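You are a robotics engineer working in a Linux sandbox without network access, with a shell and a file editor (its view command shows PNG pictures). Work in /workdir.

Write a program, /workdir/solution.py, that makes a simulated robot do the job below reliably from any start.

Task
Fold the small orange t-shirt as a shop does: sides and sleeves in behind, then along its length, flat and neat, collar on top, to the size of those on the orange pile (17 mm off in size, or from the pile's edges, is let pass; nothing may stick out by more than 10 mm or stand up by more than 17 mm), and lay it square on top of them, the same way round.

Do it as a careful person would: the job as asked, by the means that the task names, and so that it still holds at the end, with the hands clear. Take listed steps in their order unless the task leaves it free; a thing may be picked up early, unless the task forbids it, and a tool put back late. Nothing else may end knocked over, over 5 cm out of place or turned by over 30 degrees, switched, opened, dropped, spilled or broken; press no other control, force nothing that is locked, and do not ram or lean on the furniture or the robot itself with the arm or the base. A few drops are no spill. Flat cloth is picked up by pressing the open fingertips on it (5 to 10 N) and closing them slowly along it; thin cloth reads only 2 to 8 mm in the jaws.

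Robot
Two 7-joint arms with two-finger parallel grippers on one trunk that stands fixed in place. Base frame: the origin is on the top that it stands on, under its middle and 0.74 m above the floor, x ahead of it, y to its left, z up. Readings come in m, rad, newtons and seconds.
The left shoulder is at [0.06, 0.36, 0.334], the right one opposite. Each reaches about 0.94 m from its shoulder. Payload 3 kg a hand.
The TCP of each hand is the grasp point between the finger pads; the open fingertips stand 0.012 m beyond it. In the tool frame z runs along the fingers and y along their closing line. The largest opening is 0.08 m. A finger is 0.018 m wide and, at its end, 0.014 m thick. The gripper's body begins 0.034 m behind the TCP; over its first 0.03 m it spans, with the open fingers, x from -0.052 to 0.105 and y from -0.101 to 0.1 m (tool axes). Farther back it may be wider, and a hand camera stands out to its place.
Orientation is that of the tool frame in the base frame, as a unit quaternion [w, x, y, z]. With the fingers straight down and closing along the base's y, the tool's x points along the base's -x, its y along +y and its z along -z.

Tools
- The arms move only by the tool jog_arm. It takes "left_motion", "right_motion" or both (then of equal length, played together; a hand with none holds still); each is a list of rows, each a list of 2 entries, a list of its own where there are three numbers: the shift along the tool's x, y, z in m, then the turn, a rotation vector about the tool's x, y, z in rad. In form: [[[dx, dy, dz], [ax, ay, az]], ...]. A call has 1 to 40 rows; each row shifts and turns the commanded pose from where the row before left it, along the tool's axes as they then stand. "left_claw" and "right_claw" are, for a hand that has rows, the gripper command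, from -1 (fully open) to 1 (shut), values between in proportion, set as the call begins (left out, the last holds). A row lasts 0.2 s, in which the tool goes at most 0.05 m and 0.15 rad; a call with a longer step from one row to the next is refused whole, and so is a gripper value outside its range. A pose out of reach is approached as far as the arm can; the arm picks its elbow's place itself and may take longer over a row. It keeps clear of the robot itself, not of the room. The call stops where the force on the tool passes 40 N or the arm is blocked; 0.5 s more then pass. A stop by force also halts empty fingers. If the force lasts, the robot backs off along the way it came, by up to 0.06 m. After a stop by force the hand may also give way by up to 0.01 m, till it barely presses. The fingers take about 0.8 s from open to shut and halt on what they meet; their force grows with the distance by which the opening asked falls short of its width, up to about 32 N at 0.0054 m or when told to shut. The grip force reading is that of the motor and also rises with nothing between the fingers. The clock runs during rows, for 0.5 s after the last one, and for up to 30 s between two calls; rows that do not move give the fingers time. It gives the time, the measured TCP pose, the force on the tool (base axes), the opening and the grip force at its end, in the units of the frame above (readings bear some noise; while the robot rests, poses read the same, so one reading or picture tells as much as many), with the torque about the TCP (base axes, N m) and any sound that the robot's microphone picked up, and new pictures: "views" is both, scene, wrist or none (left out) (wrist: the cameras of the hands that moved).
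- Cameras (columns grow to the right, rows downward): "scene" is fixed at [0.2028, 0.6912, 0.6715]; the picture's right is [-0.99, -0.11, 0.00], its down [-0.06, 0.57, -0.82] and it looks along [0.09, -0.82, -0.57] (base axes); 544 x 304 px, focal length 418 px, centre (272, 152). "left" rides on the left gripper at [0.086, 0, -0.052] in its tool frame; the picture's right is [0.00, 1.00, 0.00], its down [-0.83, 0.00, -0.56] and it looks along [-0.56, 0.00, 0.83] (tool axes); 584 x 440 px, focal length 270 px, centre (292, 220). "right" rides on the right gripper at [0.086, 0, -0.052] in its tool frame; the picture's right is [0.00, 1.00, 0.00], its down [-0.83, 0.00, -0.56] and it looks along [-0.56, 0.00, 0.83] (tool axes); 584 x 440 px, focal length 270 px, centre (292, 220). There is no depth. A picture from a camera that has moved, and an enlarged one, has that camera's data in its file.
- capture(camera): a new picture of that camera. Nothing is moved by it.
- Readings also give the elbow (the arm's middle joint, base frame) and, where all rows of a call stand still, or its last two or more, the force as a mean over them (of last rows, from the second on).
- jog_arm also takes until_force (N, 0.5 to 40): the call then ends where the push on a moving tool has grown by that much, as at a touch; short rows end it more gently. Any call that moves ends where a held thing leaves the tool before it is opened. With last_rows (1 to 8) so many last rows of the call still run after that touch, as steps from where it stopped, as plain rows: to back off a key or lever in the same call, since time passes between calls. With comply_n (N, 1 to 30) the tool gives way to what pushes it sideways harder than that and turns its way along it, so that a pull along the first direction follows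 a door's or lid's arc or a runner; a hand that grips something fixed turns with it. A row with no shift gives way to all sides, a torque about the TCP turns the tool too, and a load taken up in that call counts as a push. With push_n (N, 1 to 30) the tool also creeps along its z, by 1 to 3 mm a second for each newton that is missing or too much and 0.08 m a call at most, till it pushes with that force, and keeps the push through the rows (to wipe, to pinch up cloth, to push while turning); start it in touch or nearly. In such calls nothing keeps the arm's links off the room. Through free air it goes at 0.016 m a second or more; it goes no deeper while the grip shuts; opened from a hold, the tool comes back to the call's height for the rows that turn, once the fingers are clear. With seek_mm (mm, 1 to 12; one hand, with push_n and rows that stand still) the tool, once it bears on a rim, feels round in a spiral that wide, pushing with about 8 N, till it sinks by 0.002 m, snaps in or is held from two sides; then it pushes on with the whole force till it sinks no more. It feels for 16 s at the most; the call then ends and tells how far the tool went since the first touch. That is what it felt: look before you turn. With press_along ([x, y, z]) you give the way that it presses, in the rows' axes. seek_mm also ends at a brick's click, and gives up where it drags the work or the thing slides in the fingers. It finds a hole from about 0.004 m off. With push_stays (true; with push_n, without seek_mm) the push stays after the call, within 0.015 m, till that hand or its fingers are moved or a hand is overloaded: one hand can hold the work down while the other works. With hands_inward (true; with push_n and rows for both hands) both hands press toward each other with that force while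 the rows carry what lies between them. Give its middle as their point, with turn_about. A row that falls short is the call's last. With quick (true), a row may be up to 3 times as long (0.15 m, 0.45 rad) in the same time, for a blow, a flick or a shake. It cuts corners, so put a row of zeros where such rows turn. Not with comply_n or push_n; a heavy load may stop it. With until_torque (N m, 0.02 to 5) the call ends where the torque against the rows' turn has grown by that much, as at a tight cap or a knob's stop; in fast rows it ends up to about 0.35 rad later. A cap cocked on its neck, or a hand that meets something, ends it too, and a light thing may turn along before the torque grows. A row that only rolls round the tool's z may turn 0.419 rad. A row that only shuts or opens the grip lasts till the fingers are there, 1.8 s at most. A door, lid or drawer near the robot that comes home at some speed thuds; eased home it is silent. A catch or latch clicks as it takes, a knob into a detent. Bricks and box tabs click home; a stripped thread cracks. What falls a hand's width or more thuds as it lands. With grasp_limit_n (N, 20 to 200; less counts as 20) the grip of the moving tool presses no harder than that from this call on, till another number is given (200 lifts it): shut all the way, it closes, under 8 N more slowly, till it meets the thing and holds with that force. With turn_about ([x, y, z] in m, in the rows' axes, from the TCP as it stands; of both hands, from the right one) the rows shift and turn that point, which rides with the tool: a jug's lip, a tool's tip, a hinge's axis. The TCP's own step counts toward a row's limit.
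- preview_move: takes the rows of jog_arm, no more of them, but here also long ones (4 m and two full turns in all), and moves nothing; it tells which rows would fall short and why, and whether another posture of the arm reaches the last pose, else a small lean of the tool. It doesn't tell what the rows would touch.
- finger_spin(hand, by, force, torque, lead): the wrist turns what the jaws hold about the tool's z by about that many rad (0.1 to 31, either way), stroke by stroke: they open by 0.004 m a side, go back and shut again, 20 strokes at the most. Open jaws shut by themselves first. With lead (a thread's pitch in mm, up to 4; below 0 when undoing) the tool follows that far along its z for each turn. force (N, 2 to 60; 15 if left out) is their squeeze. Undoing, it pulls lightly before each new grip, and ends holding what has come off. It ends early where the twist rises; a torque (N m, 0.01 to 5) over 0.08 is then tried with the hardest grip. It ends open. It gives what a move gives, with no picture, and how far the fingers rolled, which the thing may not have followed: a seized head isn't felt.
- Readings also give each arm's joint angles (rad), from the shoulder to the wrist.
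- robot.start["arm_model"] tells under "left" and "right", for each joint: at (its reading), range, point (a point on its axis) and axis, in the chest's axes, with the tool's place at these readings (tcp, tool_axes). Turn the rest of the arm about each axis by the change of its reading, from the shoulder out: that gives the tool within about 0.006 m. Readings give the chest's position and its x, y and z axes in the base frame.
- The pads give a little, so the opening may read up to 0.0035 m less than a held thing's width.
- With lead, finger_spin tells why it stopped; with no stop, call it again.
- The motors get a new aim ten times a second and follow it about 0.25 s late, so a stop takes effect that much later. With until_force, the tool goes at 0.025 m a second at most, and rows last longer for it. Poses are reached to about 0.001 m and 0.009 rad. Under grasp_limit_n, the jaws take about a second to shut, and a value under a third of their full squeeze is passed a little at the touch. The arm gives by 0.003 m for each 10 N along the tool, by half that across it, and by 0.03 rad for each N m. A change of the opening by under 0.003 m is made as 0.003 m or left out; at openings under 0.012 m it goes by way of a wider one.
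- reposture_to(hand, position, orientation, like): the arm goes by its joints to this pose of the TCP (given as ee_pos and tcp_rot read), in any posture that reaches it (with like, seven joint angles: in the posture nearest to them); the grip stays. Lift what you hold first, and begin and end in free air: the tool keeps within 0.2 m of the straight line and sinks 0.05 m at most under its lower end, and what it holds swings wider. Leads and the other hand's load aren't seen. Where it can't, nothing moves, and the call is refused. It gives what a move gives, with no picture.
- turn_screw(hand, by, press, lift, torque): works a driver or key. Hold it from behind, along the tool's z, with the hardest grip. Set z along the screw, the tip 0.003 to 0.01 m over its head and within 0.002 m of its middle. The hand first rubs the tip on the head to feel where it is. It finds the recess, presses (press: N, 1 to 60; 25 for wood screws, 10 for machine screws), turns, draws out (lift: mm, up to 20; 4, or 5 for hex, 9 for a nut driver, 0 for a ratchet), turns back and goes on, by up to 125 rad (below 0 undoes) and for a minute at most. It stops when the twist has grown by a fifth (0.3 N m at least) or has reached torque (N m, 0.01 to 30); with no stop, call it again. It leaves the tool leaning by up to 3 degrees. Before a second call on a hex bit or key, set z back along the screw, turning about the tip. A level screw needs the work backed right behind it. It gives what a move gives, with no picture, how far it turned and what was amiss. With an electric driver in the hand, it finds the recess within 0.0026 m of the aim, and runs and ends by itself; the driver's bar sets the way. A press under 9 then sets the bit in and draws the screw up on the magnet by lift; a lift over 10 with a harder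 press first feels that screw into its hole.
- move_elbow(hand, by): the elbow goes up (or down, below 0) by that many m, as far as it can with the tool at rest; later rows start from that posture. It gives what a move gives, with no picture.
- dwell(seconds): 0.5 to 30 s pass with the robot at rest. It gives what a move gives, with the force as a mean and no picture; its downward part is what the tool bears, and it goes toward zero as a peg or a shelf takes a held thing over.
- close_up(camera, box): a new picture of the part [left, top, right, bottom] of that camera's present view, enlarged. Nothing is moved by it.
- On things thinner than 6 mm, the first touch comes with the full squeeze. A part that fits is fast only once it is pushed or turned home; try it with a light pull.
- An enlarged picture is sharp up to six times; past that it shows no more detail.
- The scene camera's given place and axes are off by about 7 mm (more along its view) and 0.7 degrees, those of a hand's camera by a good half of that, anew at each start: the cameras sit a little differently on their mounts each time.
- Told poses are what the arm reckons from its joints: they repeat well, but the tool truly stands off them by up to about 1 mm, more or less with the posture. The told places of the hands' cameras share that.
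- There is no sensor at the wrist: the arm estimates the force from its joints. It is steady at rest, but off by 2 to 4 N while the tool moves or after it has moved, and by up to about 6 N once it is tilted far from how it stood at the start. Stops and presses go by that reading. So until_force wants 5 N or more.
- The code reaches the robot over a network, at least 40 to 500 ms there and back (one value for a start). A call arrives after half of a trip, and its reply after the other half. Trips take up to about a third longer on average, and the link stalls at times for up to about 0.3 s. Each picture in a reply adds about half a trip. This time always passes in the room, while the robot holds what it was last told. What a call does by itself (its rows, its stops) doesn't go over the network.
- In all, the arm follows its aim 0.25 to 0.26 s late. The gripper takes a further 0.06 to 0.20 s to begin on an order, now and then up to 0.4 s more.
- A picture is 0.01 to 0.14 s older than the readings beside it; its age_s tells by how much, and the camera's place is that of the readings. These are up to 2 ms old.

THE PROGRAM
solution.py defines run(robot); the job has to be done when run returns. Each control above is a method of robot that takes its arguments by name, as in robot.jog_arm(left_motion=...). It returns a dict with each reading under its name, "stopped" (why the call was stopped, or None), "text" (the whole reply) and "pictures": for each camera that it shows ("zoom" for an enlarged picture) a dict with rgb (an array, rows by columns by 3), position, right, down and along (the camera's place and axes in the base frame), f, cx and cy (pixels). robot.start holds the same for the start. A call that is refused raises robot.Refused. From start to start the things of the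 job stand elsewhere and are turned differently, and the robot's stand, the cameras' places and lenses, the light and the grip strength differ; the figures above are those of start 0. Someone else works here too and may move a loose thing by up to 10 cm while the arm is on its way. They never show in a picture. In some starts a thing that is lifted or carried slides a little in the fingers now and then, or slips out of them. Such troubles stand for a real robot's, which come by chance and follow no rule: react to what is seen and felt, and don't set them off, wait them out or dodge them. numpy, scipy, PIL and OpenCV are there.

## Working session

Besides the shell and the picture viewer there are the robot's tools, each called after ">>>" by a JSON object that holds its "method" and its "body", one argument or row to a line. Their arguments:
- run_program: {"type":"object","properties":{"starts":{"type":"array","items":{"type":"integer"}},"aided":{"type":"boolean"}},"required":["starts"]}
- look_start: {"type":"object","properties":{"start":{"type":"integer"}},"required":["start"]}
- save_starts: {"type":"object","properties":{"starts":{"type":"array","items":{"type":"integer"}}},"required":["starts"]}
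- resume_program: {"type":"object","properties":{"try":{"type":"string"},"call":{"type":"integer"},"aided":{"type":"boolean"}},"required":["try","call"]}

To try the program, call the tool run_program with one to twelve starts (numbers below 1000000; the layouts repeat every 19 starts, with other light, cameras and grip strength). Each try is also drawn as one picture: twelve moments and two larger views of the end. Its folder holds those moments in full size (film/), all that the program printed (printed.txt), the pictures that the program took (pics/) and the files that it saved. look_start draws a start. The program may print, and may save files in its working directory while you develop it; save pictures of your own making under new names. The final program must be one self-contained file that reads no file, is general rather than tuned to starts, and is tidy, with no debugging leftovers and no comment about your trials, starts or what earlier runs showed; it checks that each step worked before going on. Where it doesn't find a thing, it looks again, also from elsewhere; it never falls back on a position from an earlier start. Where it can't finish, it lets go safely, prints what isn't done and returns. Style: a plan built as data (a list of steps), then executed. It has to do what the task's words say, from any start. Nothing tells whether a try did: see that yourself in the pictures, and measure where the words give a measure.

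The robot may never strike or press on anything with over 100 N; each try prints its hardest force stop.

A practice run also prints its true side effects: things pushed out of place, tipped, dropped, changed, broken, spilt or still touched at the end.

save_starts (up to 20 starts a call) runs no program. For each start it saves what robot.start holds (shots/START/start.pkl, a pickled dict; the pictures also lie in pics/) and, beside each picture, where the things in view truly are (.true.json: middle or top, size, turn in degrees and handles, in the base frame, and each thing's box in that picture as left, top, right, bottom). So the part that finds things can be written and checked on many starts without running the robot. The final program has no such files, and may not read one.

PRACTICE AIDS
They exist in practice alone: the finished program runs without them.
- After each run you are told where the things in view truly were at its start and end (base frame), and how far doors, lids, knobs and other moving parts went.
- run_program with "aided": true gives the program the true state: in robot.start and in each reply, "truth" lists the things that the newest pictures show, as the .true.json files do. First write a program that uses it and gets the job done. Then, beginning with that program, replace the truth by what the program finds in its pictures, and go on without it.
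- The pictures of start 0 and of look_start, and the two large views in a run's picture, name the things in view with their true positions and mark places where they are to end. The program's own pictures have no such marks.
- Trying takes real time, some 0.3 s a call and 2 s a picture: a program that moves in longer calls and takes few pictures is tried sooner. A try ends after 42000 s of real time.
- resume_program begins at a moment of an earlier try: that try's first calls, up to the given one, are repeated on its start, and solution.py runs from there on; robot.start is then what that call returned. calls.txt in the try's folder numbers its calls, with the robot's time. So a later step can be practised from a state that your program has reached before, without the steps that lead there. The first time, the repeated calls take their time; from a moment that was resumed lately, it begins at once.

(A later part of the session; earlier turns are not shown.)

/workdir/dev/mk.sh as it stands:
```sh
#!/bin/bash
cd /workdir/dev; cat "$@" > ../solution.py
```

View /tmp/v.png

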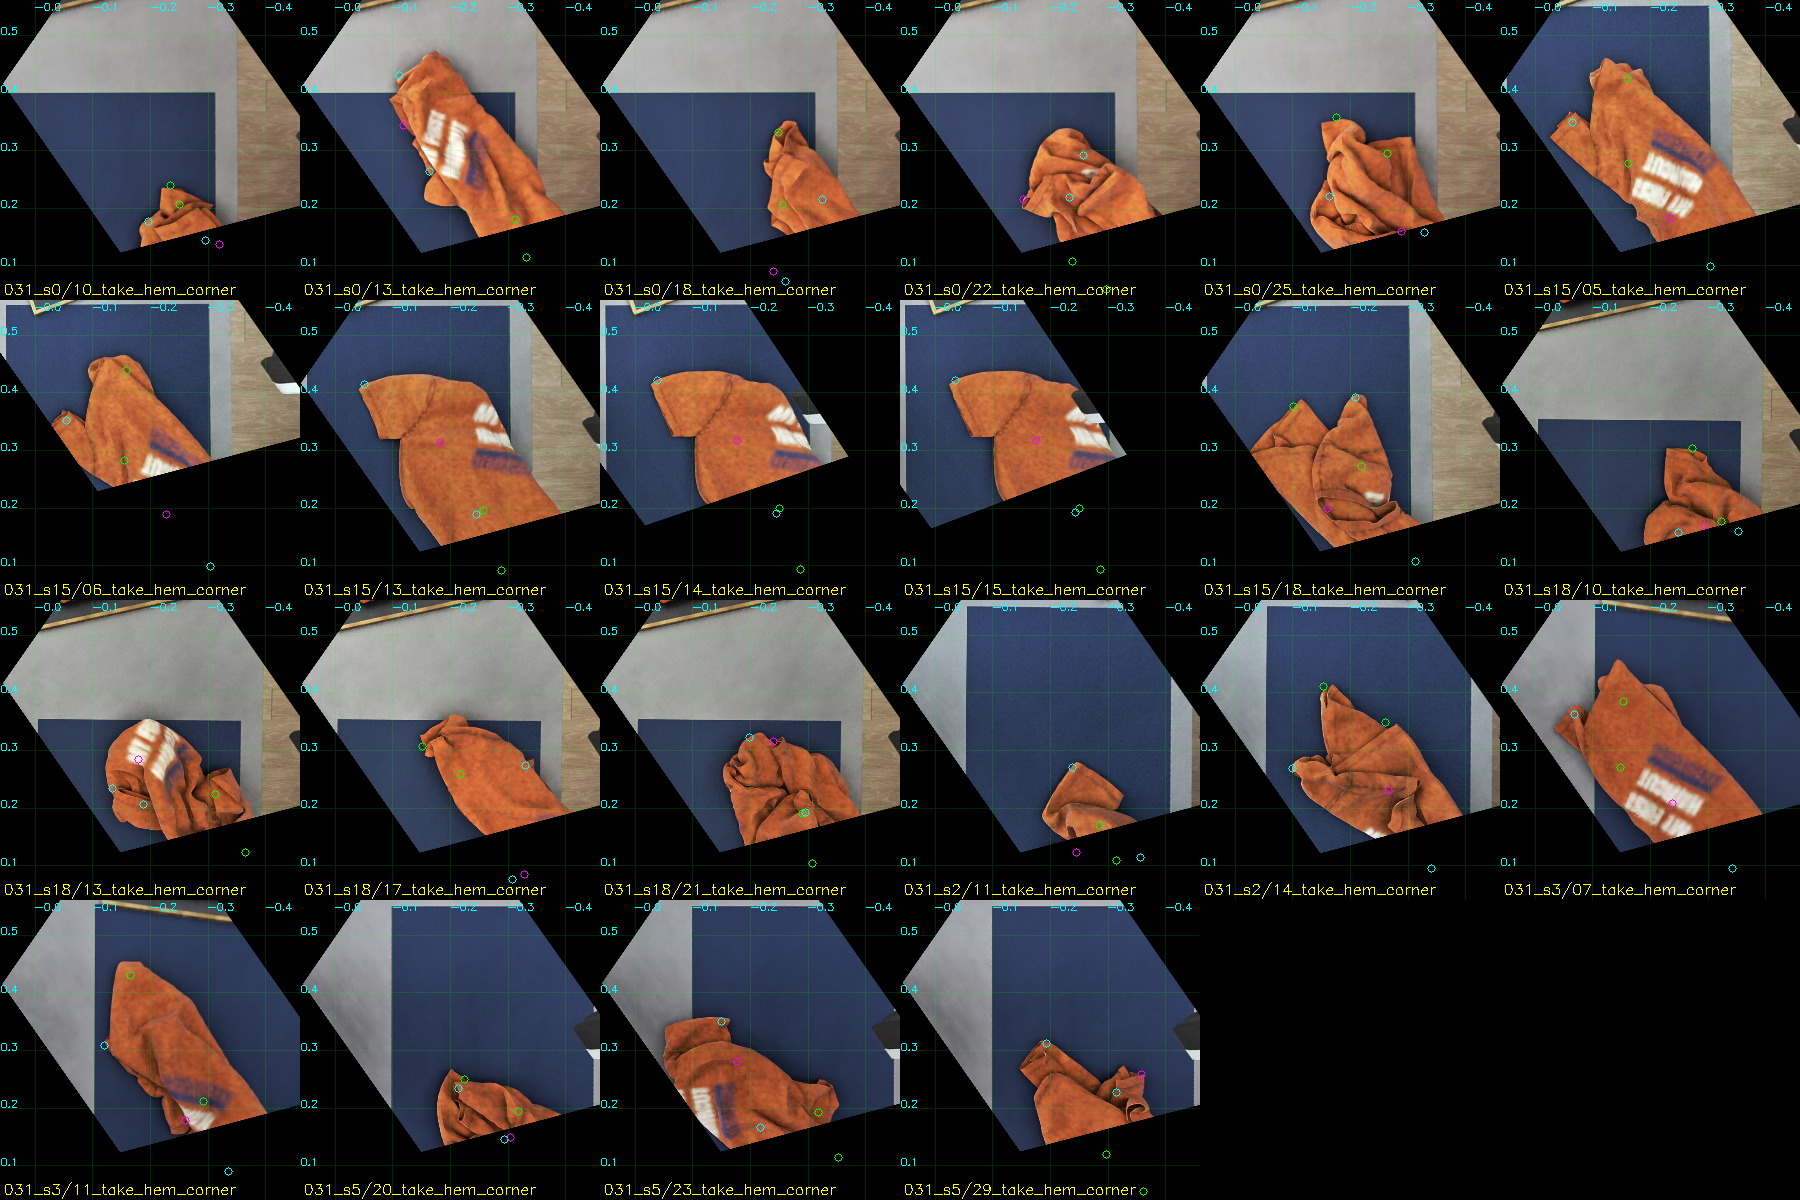

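```bash
cd /workdir && ls src dev && wc -l src/*.py && cat src/mk.sh && cat src/a_core.py
```

```text
dev:
am.py
base.py
e1.py
e10.py
e11.py
e12.py
e13.py
e14.py
e15.py
e16.py
e2.py
e3.py
e4.py
e5.py
e6.py
e7.py
e8.py
e9.py
fitq.py
kin.py
lay.py
lg.sh
mk.sh
mock.py
ov.py
pv.py
res.py
tab.py
tc.py
tp.py
tv.py
tvis.py
v2.py
vw.py

src:
a_core.py
b_vision.py
c_job.py
mk.sh
p.py
t_batch.py
t_fl.py
t_fold.py
t_hang.py
t_hem.py
t_late.py
t_lay.py
t_probe.py
t_reach.py
t_shake.py
t_stop.py
x1.py
x2.py
z_hook.py
  320 src/a_core.py
  213 src/b_vision.py
  541 src/c_job.py
    1 src/p.py
    7 src/t_batch.py
   12 src/t_fl.py
   18 src/t_fold.py
   19 src/t_hang.py
   34 src/t_hem.py
   21 src/t_late.py
   24 src/t_lay.py
   23 src/t_probe.py
   32 src/t_reach.py
   31 src/t_shake.py
    3 src/t_stop.py
   87 src/x1.py
  110 src/x2.py
   88 src/z_hook.py
 1584 total
#!/bin/bash
cd /workdir/src; cat a_core.py b_vision.py c_job.py "$@" > ../solution.py
"""Fold a t-shirt as a shop does and lay it on the pile of folded ones.

Positions are in the table frame: the base frame turned so that x runs along the working
mat, away from the robot, and y across it, away from the table's open edge. Lengths are in
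metres and angles in degrees. The job is the list PLAN at the end of the file.
"""
from collections import namedtuple

import cv2
import numpy as np
from scipy import ndimage
from scipy.spatial.transform import Rotation
from scipy.stats import theilslopes

LEFT, RIGHT = "left", "right"
HANDS = (LEFT, RIGHT)
UP = np.array([0.0, 0.0, 1.0])
STILL = [[0.0, 0.0, 0.0], [0.0, 0.0, 0.0]]


class Setback(Exception):
    """A step did not work."""


# ---------------------------------------------------------------- geometry

def point(x, y, z=0.0):
    return np.array([x, y, z], float)


def level(p, z=0.0):
    return point(p[0], p[1], z)


def span(v):
    return float(np.hypot(v[0], v[1]))


def heading(angle):
    return point(np.cos(np.radians(angle)), np.sin(np.radians(angle)))


def bearing(v):
    return float(np.degrees(np.arctan2(v[1], v[0])))


def wrap(angle, period=360.0):
    return (angle + period / 2) % period - period / 2


def turn(axis, angle):
    return Rotation.from_rotvec(np.radians(angle) * np.asarray(axis, float)).as_matrix()


def facing(yaw, pitch=0.0):
    """Fingers down, closing across `yaw`; with `pitch` they point forward along it."""
    return turn(UP, yaw) @ turn((0, -1, 0), pitch) @ np.diag([-1.0, 1.0, -1.0])


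def leaning(rotation, toward, angle):
    """The same hand with its wrist tipped toward a horizontal direction."""
    return turn(np.cross(UP, toward), angle) @ rotation


def yaw_of(rotation):
    return bearing(rotation[:, 1]) - 90.0


def closing_yaw(direction, near):
    """Of the two yaws that close the fingers along a direction, the one next to `near`."""
    return near + wrap(bearing(direction) - 90 - near, 180)


class Frame:
    """A place on the table with a direction `along` and one `across`, to its right."""

    def __init__(self, origin, angle):
        self.origin, self.angle = level(origin), angle
        self.along, self.across = heading(angle), heading(angle - 90)

    def at(self, along, across, z=0.0):
        return self.origin + along * self.along + across * self.across + z * UP

    def local(self, points):
        offset = np.asarray(points)[..., :2] - self.origin[:2]
        return offset @ self.along[:2], offset @ self.across[:2]

    def turned(self, angle):
        return Frame(self.origin, self.angle + angle)

    def toward(self, other, part):
        """A frame part of the way to another."""
        return Frame(self.origin + part * (other.origin - self.origin),
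                     self.angle + part * wrap(other.angle - self.angle))


def abreast(frame, along, z, half, roll=0.0, lean=0.0):
    """Both hands side by side, `half` off a frame's axis, closing along it, wrists leaning apart."""
    return {hand: (frame.at(along, side * half, z),
                   leaning(facing(frame.angle + 90 * side, lean), frame.along, roll))
            for hand, side in zip(HANDS, (1, -1))}


# ---------------------------------------------------------------- the arms

class Arm:
    """Kinematics of one arm in the base frame, to choose postures with the elbow up."""

    def __init__(self, model, chest):
        self.rest = np.array(model["at"])
        self.low, self.high = np.array(model["range"]).T
        self.points = np.array(model["point"]) + chest
        self.axes = np.array(model["axis"], float)
        self.axes /= np.linalg.norm(self.axes, axis=1)[:, None]
        self.tcp = np.array(model["tcp"]) + chest
        self.tool = Rotation.from_matrix(np.array(model["tool_axes"]).T).as_matrix()
        self.shoulder = self.points[0]

    def forward(self, joints):
        turns = Rotation.from_rotvec(self.axes * (joints - self.rest)[:, None]).as_matrix()
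        rotation, shift, points, axes = np.eye(3), np.zeros(3), [], []
        for step, pivot, axis in zip(turns, self.points, self.axes):
            points.append(rotation @ pivot + shift)
            axes.append(rotation @ axis)
            shift = shift + rotation @ (pivot - step @ pivot)
            rotation = rotation @ step
        return rotation @ self.tcp + shift, rotation @ self.tool, np.array(points), np.array(axes)

    def posture(self, position, rotation):
        """Joint angles for a pose with the upper arm untwisted, or None where it is out of reach."""
        azimuth = np.radians(bearing(position - self.shoulder))
        free = [0, 1, 3, 4, 5, 6]
        for wrist in (-0.8, -2.6, 1.0):
            joints = np.array([-azimuth, 0.2, 0.0, 2.2, 0.0, 0.6, wrist])
            for _ in range(60):
                tcp, tool, points, axes = self.forward(joints)
                error = np.r_[position - tcp, Rotation.from_matrix(rotation @ tool.T).as_rotvec()]
                if np.abs(error).max() < 5e-4:
                    return joints
                jacobian = np.vstack([np.cross(axes, tcp - points).T, axes.T])[:, free]
                step = jacobian.T @ np.linalg.solve(jacobian @ jacobian.T + 1e-5 * np.eye(6), error)
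                joints[free] += step * 0.4 / max(np.abs(step).max(), 0.4)
                joints = np.clip(joints, self.low + 0.04, self.high - 0.04)
        return None


class Rig:
    """The robot, commanded in the table frame."""

    FINGERTIP = 0.012                    # beyond the TCP
    WRIST = 0.207                        # behind the TCP
    WRIST_REACH = (0.325, 0.76)          # from the shoulder
    CAMERA = point(0.086, 0.0, -0.052)   # in the tool frame
    CAMERA_PITCH = -23.0                 # keeps the fingers out of the middle of a top view

    def __init__(self, robot, table_angle):
        self.robot, self.now = robot, dict(robot.start)
        self.axes = turn(UP, table_angle)
        self.holding = set()
        chest = np.array(self.now["chest position"])
        self.arms = {hand: Arm(self.now["arm_model"][hand], chest) for hand in HANDS}

    def call(self, tool, **arguments):
        try:
            reply = getattr(self.robot, tool)(**arguments)
        except self.robot.Refused as refusal:
            raise Setback(f"{tool} was refused: {refusal}") from refusal
        self.now.update(reply)
        return reply

    def position(self, hand):
        return self.axes.T @ np.array(self.now[hand + "_ee_pos"])

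    def rotation(self, hand):
        return self.axes.T @ Rotation.from_quat(np.roll(self.now[hand + "_tcp_rot"], -1)).as_matrix()

    def shoulder(self, hand):
        return self.axes.T @ self.arms[hand].shoulder

    def reaches(self, hand, position, rotation):
        reach = np.linalg.norm(position - self.WRIST * rotation[:, 2] - self.shoulder(hand))
        return self.WRIST_REACH[0] <= reach <= self.WRIST_REACH[1]

    def within_reach(self, hand, position, rotation, axis=None):
        """The rotation, tipped as little as needed (about an axis) to keep the wrist in the arm's range."""
        angles = range(-60, 40, 3) if axis is None else range(-36, 37, 3)
        if axis is None:
            axis = heading(bearing(position - self.shoulder(hand)) + 90)
        for angle in sorted(angles, key=abs):
            if self.reaches(hand, position, turn(axis, angle) @ rotation):
                return turn(axis, angle) @ rotation
        return rotation

    def rows(self, paths, step):
        """jog_arm rows that take the hands through their poses in time with each other."""
        legs = {}
        for hand, poses in paths.items():
            position, rotation = self.position(hand), self.rotation(hand)
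            legs[hand] = []
            for goal, aim in poses:
                aim = rotation if aim is None else self.within_reach(hand, goal, aim)
                twist = Rotation.from_matrix(rotation.T @ aim).as_rotvec()
                legs[hand].append((rotation, goal - position, twist))
                position, rotation = goal, aim
        rows = {hand: [] for hand in paths}
        for together in zip(*legs.values()):
            count = 1 + int(max(max(np.linalg.norm(shift) / step, np.linalg.norm(twist) / 0.14)
                                for _, shift, twist in together))
            for hand, (rotation, shift, twist) in zip(legs, together):
                for done in range(count):
                    tool = rotation @ Rotation.from_rotvec(twist * done / count).as_matrix()
                    rows[hand].append([(tool.T @ shift / count).tolist(), (twist / count).tolist()])
        return rows

    def move(self, paths, step=0.045, opening=None, rest=0, **touch):
        """Go through {hand: [(position, rotation or None), ...]}; True if ended by a touch."""
        rows = {hand: part + [STILL] * rest for hand, part in self.rows(paths, step).items()}
        claws = {} if opening is None else {hand + "_claw": 1 - opening / 0.04 for hand in paths}
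        for first in range(0, len(next(iter(rows.values()))), 40):
            motions = {hand + "_motion": part[first:first + 40] for hand, part in rows.items()}
            stopped = self.call("jog_arm", **motions, **claws, **touch)["stopped"]
            self.check_grips()
            if stopped and touch:
                return True
            if stopped:
                raise Setback(f"the arm was stopped: {stopped}")
        for hand, poses in paths.items():
            if not touch and np.linalg.norm(self.position(hand) - poses[-1][0]) > 0.03:
                raise Setback(f"the {hand} hand did not get to its place")
        return False

    def follow(self, stations, **options):
        """Go through [{hand: (position, rotation)}, ...]."""
        return self.move({hand: [poses[hand] for poses in stations] for hand in stations[0]}, **options)

    def shift(self, shifts, **options):
        """Move hands by a list of offsets from where they are, without turning them."""
        paths = {hand: [(self.position(hand) + offset, None) for offset in offsets]
                 for hand, offsets in shifts.items()}
        return self.move(paths, **options)

    def travel(self, hand, position, rotation):
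        """Take an empty hand through free air to a pose, with the elbow up if there is a way."""
        rotation = self.within_reach(hand, position, rotation)
        place, tool = self.axes @ position, self.axes @ rotation
        joints = self.arms[hand].posture(place, tool)
        orientation = np.roll(Rotation.from_matrix(tool).as_quat(), 1)
        like = {} if joints is None else {"like": joints.tolist()}
        try:
            reply = self.call("reposture_to", hand=hand, position=place.tolist(),
                              orientation=orientation.tolist(), **like)
        except Setback:
            self.move({hand: [(position, rotation)]})
            return
        if reply["stopped"]:
            raise Setback(f"the arm was stopped: {reply['stopped']}")

    def approach(self, poses):
        for hand, (position, rotation) in poses.items():
            self.travel(hand, position, rotation)

    def check_grips(self):
        lost = {hand for hand in self.holding if self.now[hand + "_grip_width"] < 0.0006}
        self.holding -= lost
        if lost:
            raise Setback(f"no cloth in the {' and '.join(sorted(lost))} hand")

    def press(self, hands, force, shut=False):
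        """Push the fingertips down on what is just below them."""
        claws = {hand + "_claw": 1 for hand in hands if shut}
        self.call("jog_arm", **{hand + "_motion": [STILL] * 2 for hand in hands}, **claws, push_n=force)

    def stand_on(self, grips, opening):
        """Press open fingertips on the cloth at {hand: (place, rotation)}, both equally low."""
        above = {}
        for hand, (place, rotation) in grips.items():
            rotation = self.within_reach(hand, place, rotation, axis=rotation[:, 1])
            if not self.reaches(hand, place, rotation):
                raise Setback(f"the {hand} hand can't get to the cloth")
            above[hand] = [(place + 0.07 * UP, rotation)]
        self.move(above, opening=opening)
        self.move({hand: [(place + 0.019 * UP, None)] for hand, (place, _) in grips.items()}, step=0.02)
        self.press(grips, 6)

    def grip(self, hands, force=6):
        self.press(hands, force, shut=True)
        if max(self.now[hand + "_grip_width"] for hand in hands) > 0.016:
            raise Setback("the fingers did not shut")
        self.holding |= set(hands)
        self.check_grips()

    def pinch(self, grips, opening=0.04):
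        self.stand_on(grips, opening)
        self.grip(grips)

    def pinch_corner(self, hand, tip, way, yaw):
        """Pinch a corner that points along `way`; on thick cloth, tip the outer finger down."""
        self.stand_on({hand: (tip - 0.007 * way, facing(closing_yaw(way, yaw)))}, 0.036)
        if self.position(hand)[2] > 0.018:
            place = self.position(hand) + 0.003 * way + 0.002 * UP
            self.move({hand: [(place, leaning(self.rotation(hand), way, 10))]})
            self.press([hand], 8)
        self.grip([hand], 8)

    def release(self, ways, opening=0.026):
        """Open a little, slip off the cloth's edge by {hand: offset} and rise, opening fully."""
        self.holding -= set(ways)
        self.shift({hand: [0 * UP] for hand in ways}, opening=opening, rest=1)
        self.shift({hand: [way, way + 0.06 * UP] for hand, way in ways.items()}, step=0.03)
        self.shift({hand: [0.07 * UP] for hand in ways}, opening=0.08)

    def look(self, hand, centre, half, height, yaw, slant=0.0):
        """A picture of `half` to either side of `centre`, from `height` and `slant` off the vertical."""
        rotation = facing(yaw, self.CAMERA_PITCH + slant)
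        camera = level(centre, height) - height * np.tan(np.radians(slant)) * heading(yaw)
        self.travel(hand, camera - rotation @ self.CAMERA, rotation)
        wide = min(270 * half / height, 292)
        high = min(0.85 * wide, 168)
        box = [int(292 - wide), int(168 - high), int(292 + wide), int(168 + high)]
        return Picture(self.call("close_up", camera=hand, box=box)["pictures"]["zoom"], self.axes)
```

```bash
cd /workdir && cat src/b_vision.py
```

```text
# ---------------------------------------------------------------- seeing

GRID = 0.002                 # of the top views
PILE_TOP = 0.048
PILE_RIM = 0.032             # height of the pile's outline
LAID_RIM = 0.060             # ... and of that of a shirt on it
CUFF = 0.094                 # length of a sleeve's end

Pile = namedtuple("Pile", "frame length width picture")  # frame: its middle, toward the collars
Edge = namedtuple("Edge", "offset slope wobble")         # a straight side in a frame


def disc(radius):
    size = 2 * int(round(radius / GRID)) + 1
    return cv2.getStructuringElement(cv2.MORPH_ELLIPSE, (size, size))


def opened(mask, radius):
    return cv2.morphologyEx(mask.astype(np.uint8), cv2.MORPH_OPEN, disc(radius)) > 0


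def closed(mask, radius):
    return cv2.morphologyEx(mask.astype(np.uint8), cv2.MORPH_CLOSE, disc(radius),
                            borderType=cv2.BORDER_CONSTANT, borderValue=0) > 0


def patches(mask, least_area):
    """The connected parts of a mask, the largest first."""
    labels, _ = ndimage.label(mask)
    areas = np.bincount(labels.ravel())[1:] * GRID ** 2
    return [labels == index + 1 for index in np.argsort(-areas) if areas[index] >= least_area]


class Picture:
    """A camera picture with its camera's place in the table frame."""

    def __init__(self, data, axes):
        self.rgb, self.focal, self.centre = data["rgb"], data["f"], np.array([data["cx"], data["cy"]])
        self.position = axes.T @ np.array(data["position"])
        self.basis = axes.T @ np.array([data["right"], data["down"], data["along"]]).T

    def pixels(self, points):
        seen = (points - self.position) @ self.basis
        return self.centre + self.focal * seen[..., :2] / np.maximum(seen[..., 2:], 1e-3)


class TopView:
    """A picture redrawn to scale on a level plane, with its colours sorted."""

    def __init__(self, picture, z):
        x, y = np.meshgrid(np.arange(-0.15, 1.0, GRID), np.arange(-0.65, 0.2, GRID), indexing="ij")
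        self.picture, self.z = picture, z
        self.points = np.stack([x, y, np.full_like(x, z)], -1)
        pixels = (picture.pixels(self.points) - 0.5).astype(np.float32)
        smooth = cv2.GaussianBlur(picture.rgb, (0, 0), 0.7)
        self.rgb = cv2.remap(smooth, pixels[..., 0], pixels[..., 1], cv2.INTER_LINEAR)
        self.seen = np.all((pixels >= 0) & (pixels <= np.array(picture.rgb.shape[1::-1]) - 1), -1)
        red, green, blue = np.moveaxis(self.rgb.astype(np.float32) + 3, -1, 0)
        self.blueness = (blue - red) / (blue + red)
        self.orange = self.seen & ((red - green) / (red + green) > 0.19) & (self.blueness < -0.34)
        self.lightness = green + blue

    def cloth(self):
        """Orange cloth with its print, without specks."""
        return opened(ndimage.binary_fill_holes(self.orange), 0.004)

    def hidden_by(self, pile):
        """Where the pile appears in this view."""
        camera, mask = self.picture.position, np.zeros(self.seen.shape, np.uint8)
        corners = np.array([pile.frame.at(a * (pile.length / 2 + 0.012), b * (pile.width / 2 + 0.012), z)
                            for a in (-1, 1) for b in (-1, 1) for z in (0.006, PILE_TOP)])
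        shown = camera + (corners - camera) * (self.z - camera[2]) / (corners[:, 2:] - camera[2])
        cells = ((shown - self.points[0, 0])[:, 1::-1] / GRID).astype(np.int32)
        return cv2.fillConvexPoly(mask, cv2.convexHull(cells), 1) > 0


class Shape:
    """The outline of the shirt in a top view."""

    def __init__(self, view, mask):
        self.view, self.mask = view, mask
        self.points = view.points[mask][:, :2]
        self.middle = level(self.points.mean(0))

    def tip(self, direction, allowed=None):
        """The outermost point toward a direction, and the way that the cloth points there."""
        points = self.points if allowed is None else self.points[allowed]
        reach = points @ direction[:2]
        tip = points[reach > reach.max() - 0.003].mean(0)
        around = self.points[np.linalg.norm(self.points - tip, axis=1) < 0.05]
        return level(tip), heading(bearing(tip - around.mean(0)))

    def outline(self):
        """Points of the outline at even steps of GRID, counterclockwise."""
        contours = cv2.findContours(self.mask.astype(np.uint8), cv2.RETR_EXTERNAL, cv2.CHAIN_APPROX_NONE)[0]
        columns, rows = max(contours, key=len)[:, 0].T
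        points = ndimage.gaussian_filter1d(self.view.points[rows, columns, :2], 1, axis=0, mode="wrap")
        run = np.cumsum(np.linalg.norm(points - np.roll(points, 1, 0), axis=1))
        return np.column_stack([np.interp(np.arange(0, run[-1], GRID), run, values, period=run[-1]) for values in points.T])

    def round_from(self, corner, distance):
        """The point of the outline a distance on from a corner, and the way out of the cloth there."""
        outline = self.outline()
        index = np.linalg.norm(outline - corner[:2], axis=1).argmin() + int(round(distance / GRID))
        before, here, after = outline[np.array([index - 9, index, index + 9]) % len(outline)]
        return level(here), heading(bearing(after - before) - 90)

    def cuffs(self):
        """Sleeve ends, the clearest first: straight edges of a cuff's length between square corners.

        Each is given by its upper corner, which has less cloth around it, and the way that this points.
        """
        outline, found = self.outline(), []
        for first in range(len(outline)):
            for count in range(42, 55, 2):
                run = outline[np.arange(first - 8, first + count + 9) % len(outline)]
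                edge = run[8:-8]
                before, along, after = bearing(edge[0] - run[0]), bearing(edge[-1] - edge[0]), bearing(run[-1] - edge[-1])
                turns = wrap(along - before), wrap(after - along)
                if min(turns) > 45:
                    bow = np.abs((edge - edge[0]) @ heading(along + 90)[:2]).max()
                    misfit = 8000 * bow + 1000 * max(abs(span(edge[-1] - edge[0]) - CUFF) - 0.006, 0)
                    found.append((min(turns) + min(max(turns), 95) - misfit, edge[0], edge[-1], along))
        cuffs = []
        for score, begin, end, along in sorted(found, key=lambda cuff: -cuff[0]):
            around = [np.linalg.norm(self.points - corner, axis=1) for corner in (begin, end)]
            upper = int((around[1] < 0.06).sum() < (around[0] < 0.06).sum())
            way = heading(along + (-135, -45)[upper])
            tip = self.tip(way, around[upper] < 0.015)[0]
            if score > 100 and all(span(tip - other) > 0.11 for other, _ in cuffs):
                cuffs.append((tip, way))
        return cuffs

    def edge(self, frame, side, low, high):
        """The left (-1) or right (1) side between two distances along a frame."""
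        along, across = frame.local(self.points)
        stations = np.arange(low, high, 0.005)
        slices = [across[np.abs(along - station) < 0.0025] for station in stations]
        if min(len(part) for part in slices) == 0:
            raise Setback("the shirt does not lie where it should")
        outermost = np.array([side * (side * part).max() for part in slices])
        slope, offset = theilslopes(outermost, stations, method="joint")[:2]
        return Edge(offset, slope, np.abs(outermost - offset - slope * stations).max())

    def ends(self, frame, half_width):
        """Where the cloth begins and ends along a frame, within a band around its axis."""
        along, across = frame.local(self.points)
        slices = [along[np.abs(across - station) < 0.0025]
                  for station in np.arange(-half_width, half_width, 0.005)]
        if min(len(part) for part in slices) == 0:
            raise Setback("the shirt does not lie where it should")
        return (np.percentile([part.min() for part in slices], 35),
                np.percentile([part.max() for part in slices], 85))


def find_mat(picture):
    """The turn of the mat in the table frame, y of the table's open edge beside it, and x of its end."""
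    view = TopView(picture, 0.0)
    lit = view.seen & (view.lightness > 30)
    blue = lit & (view.blueness > np.percentile(view.blueness[lit], 96) - 0.14)
    parts = patches(opened(blue, 0.008), 0.01)
    if not parts:
        raise Setback("the mat is not in view")
    points = view.points[np.any(parts, 0)][:, :2]
    angle = cv2.minAreaRect(points.astype(np.float32))[2]
    middle, rim = points[:, 0].mean(), points[:, 1].min()
    band = np.abs(view.points[:, 0, 0] - middle) < 0.1
    beyond = (view.points[0, :, 1] < rim - 0.012) & (view.points[0, :, 1] > rim - 0.08)
    profile = np.median(view.blueness[band][:, beyond], 0)
    drop = ndimage.gaussian_filter1d(profile, 1.5, order=1)
    bare = patches(opened(view.seen & (np.abs(view.blueness - profile[-6:].mean()) < 0.07), 0.008), 0.01)
    if not bare:
        raise Setback("the table is not in view")
    end = np.percentile(view.points[bare[0]][:, 0], 99.7)
    return wrap(angle, 90), float(view.points[0, beyond, 1][np.argmax(drop)]), float(end)


def find_pile(picture, angle_before=None):
    """The folded shirts: an orange rectangle with white print near its fold, or None."""
    view = TopView(picture, PILE_RIM)
    cloth = ndimage.binary_fill_holes(closed(view.orange, 0.006))
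    best, most = None, 0.002
    for core in patches(opened(cloth, 0.045), 0.015):
        mask = opened(cloth & (cv2.dilate(core.astype(np.uint8), disc(0.05)) > 0), 0.008)
        mask = max(patches(mask, 0.0), key=lambda part: (part & core).sum())
        centre, size, angle = cv2.minAreaRect(view.points[mask][:, :2].astype(np.float32))
        white = mask & ~view.orange & (view.lightness > 1.6 * np.median(view.lightness[mask]))
        boxy = mask.sum() * GRID ** 2 > 0.76 * size[0] * size[1] and max(size) < 0.29
        if boxy and white.sum() * GRID ** 2 > most:
            frame = Frame(centre, angle if size[0] > size[1] else angle + 90)
            if frame.local(view.points[white])[0].mean() > 0:
                frame = frame.turned(180)
            if angle_before is not None:
                frame = Frame(centre, angle_before + wrap(angle - angle_before, 90))
            best, most = Pile(frame, max(size), min(size), picture), white.sum() * GRID ** 2
    return best


def find_shirt(picture, pile, near=None, z=0.006):
    """The loose shirt: the largest cloth beside the pile, or the one next to a place."""
    view = TopView(picture, z)
    cloth = view.cloth()
    if pile is not None:
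        cloth &= ~view.hidden_by(pile)
    shapes = [Shape(view, part & cloth) for part in patches(closed(cloth, 0.018), 0.005)]
    shapes = [shape for shape in shapes if shape.middle[0] < 0.6 or pile is None]
    if not shapes:
        raise Setback("the shirt is not in view")
    if near is None:
        return shapes[0]
    return min(shapes, key=lambda shape: np.linalg.norm(shape.points - near[:2], axis=1).min())
```

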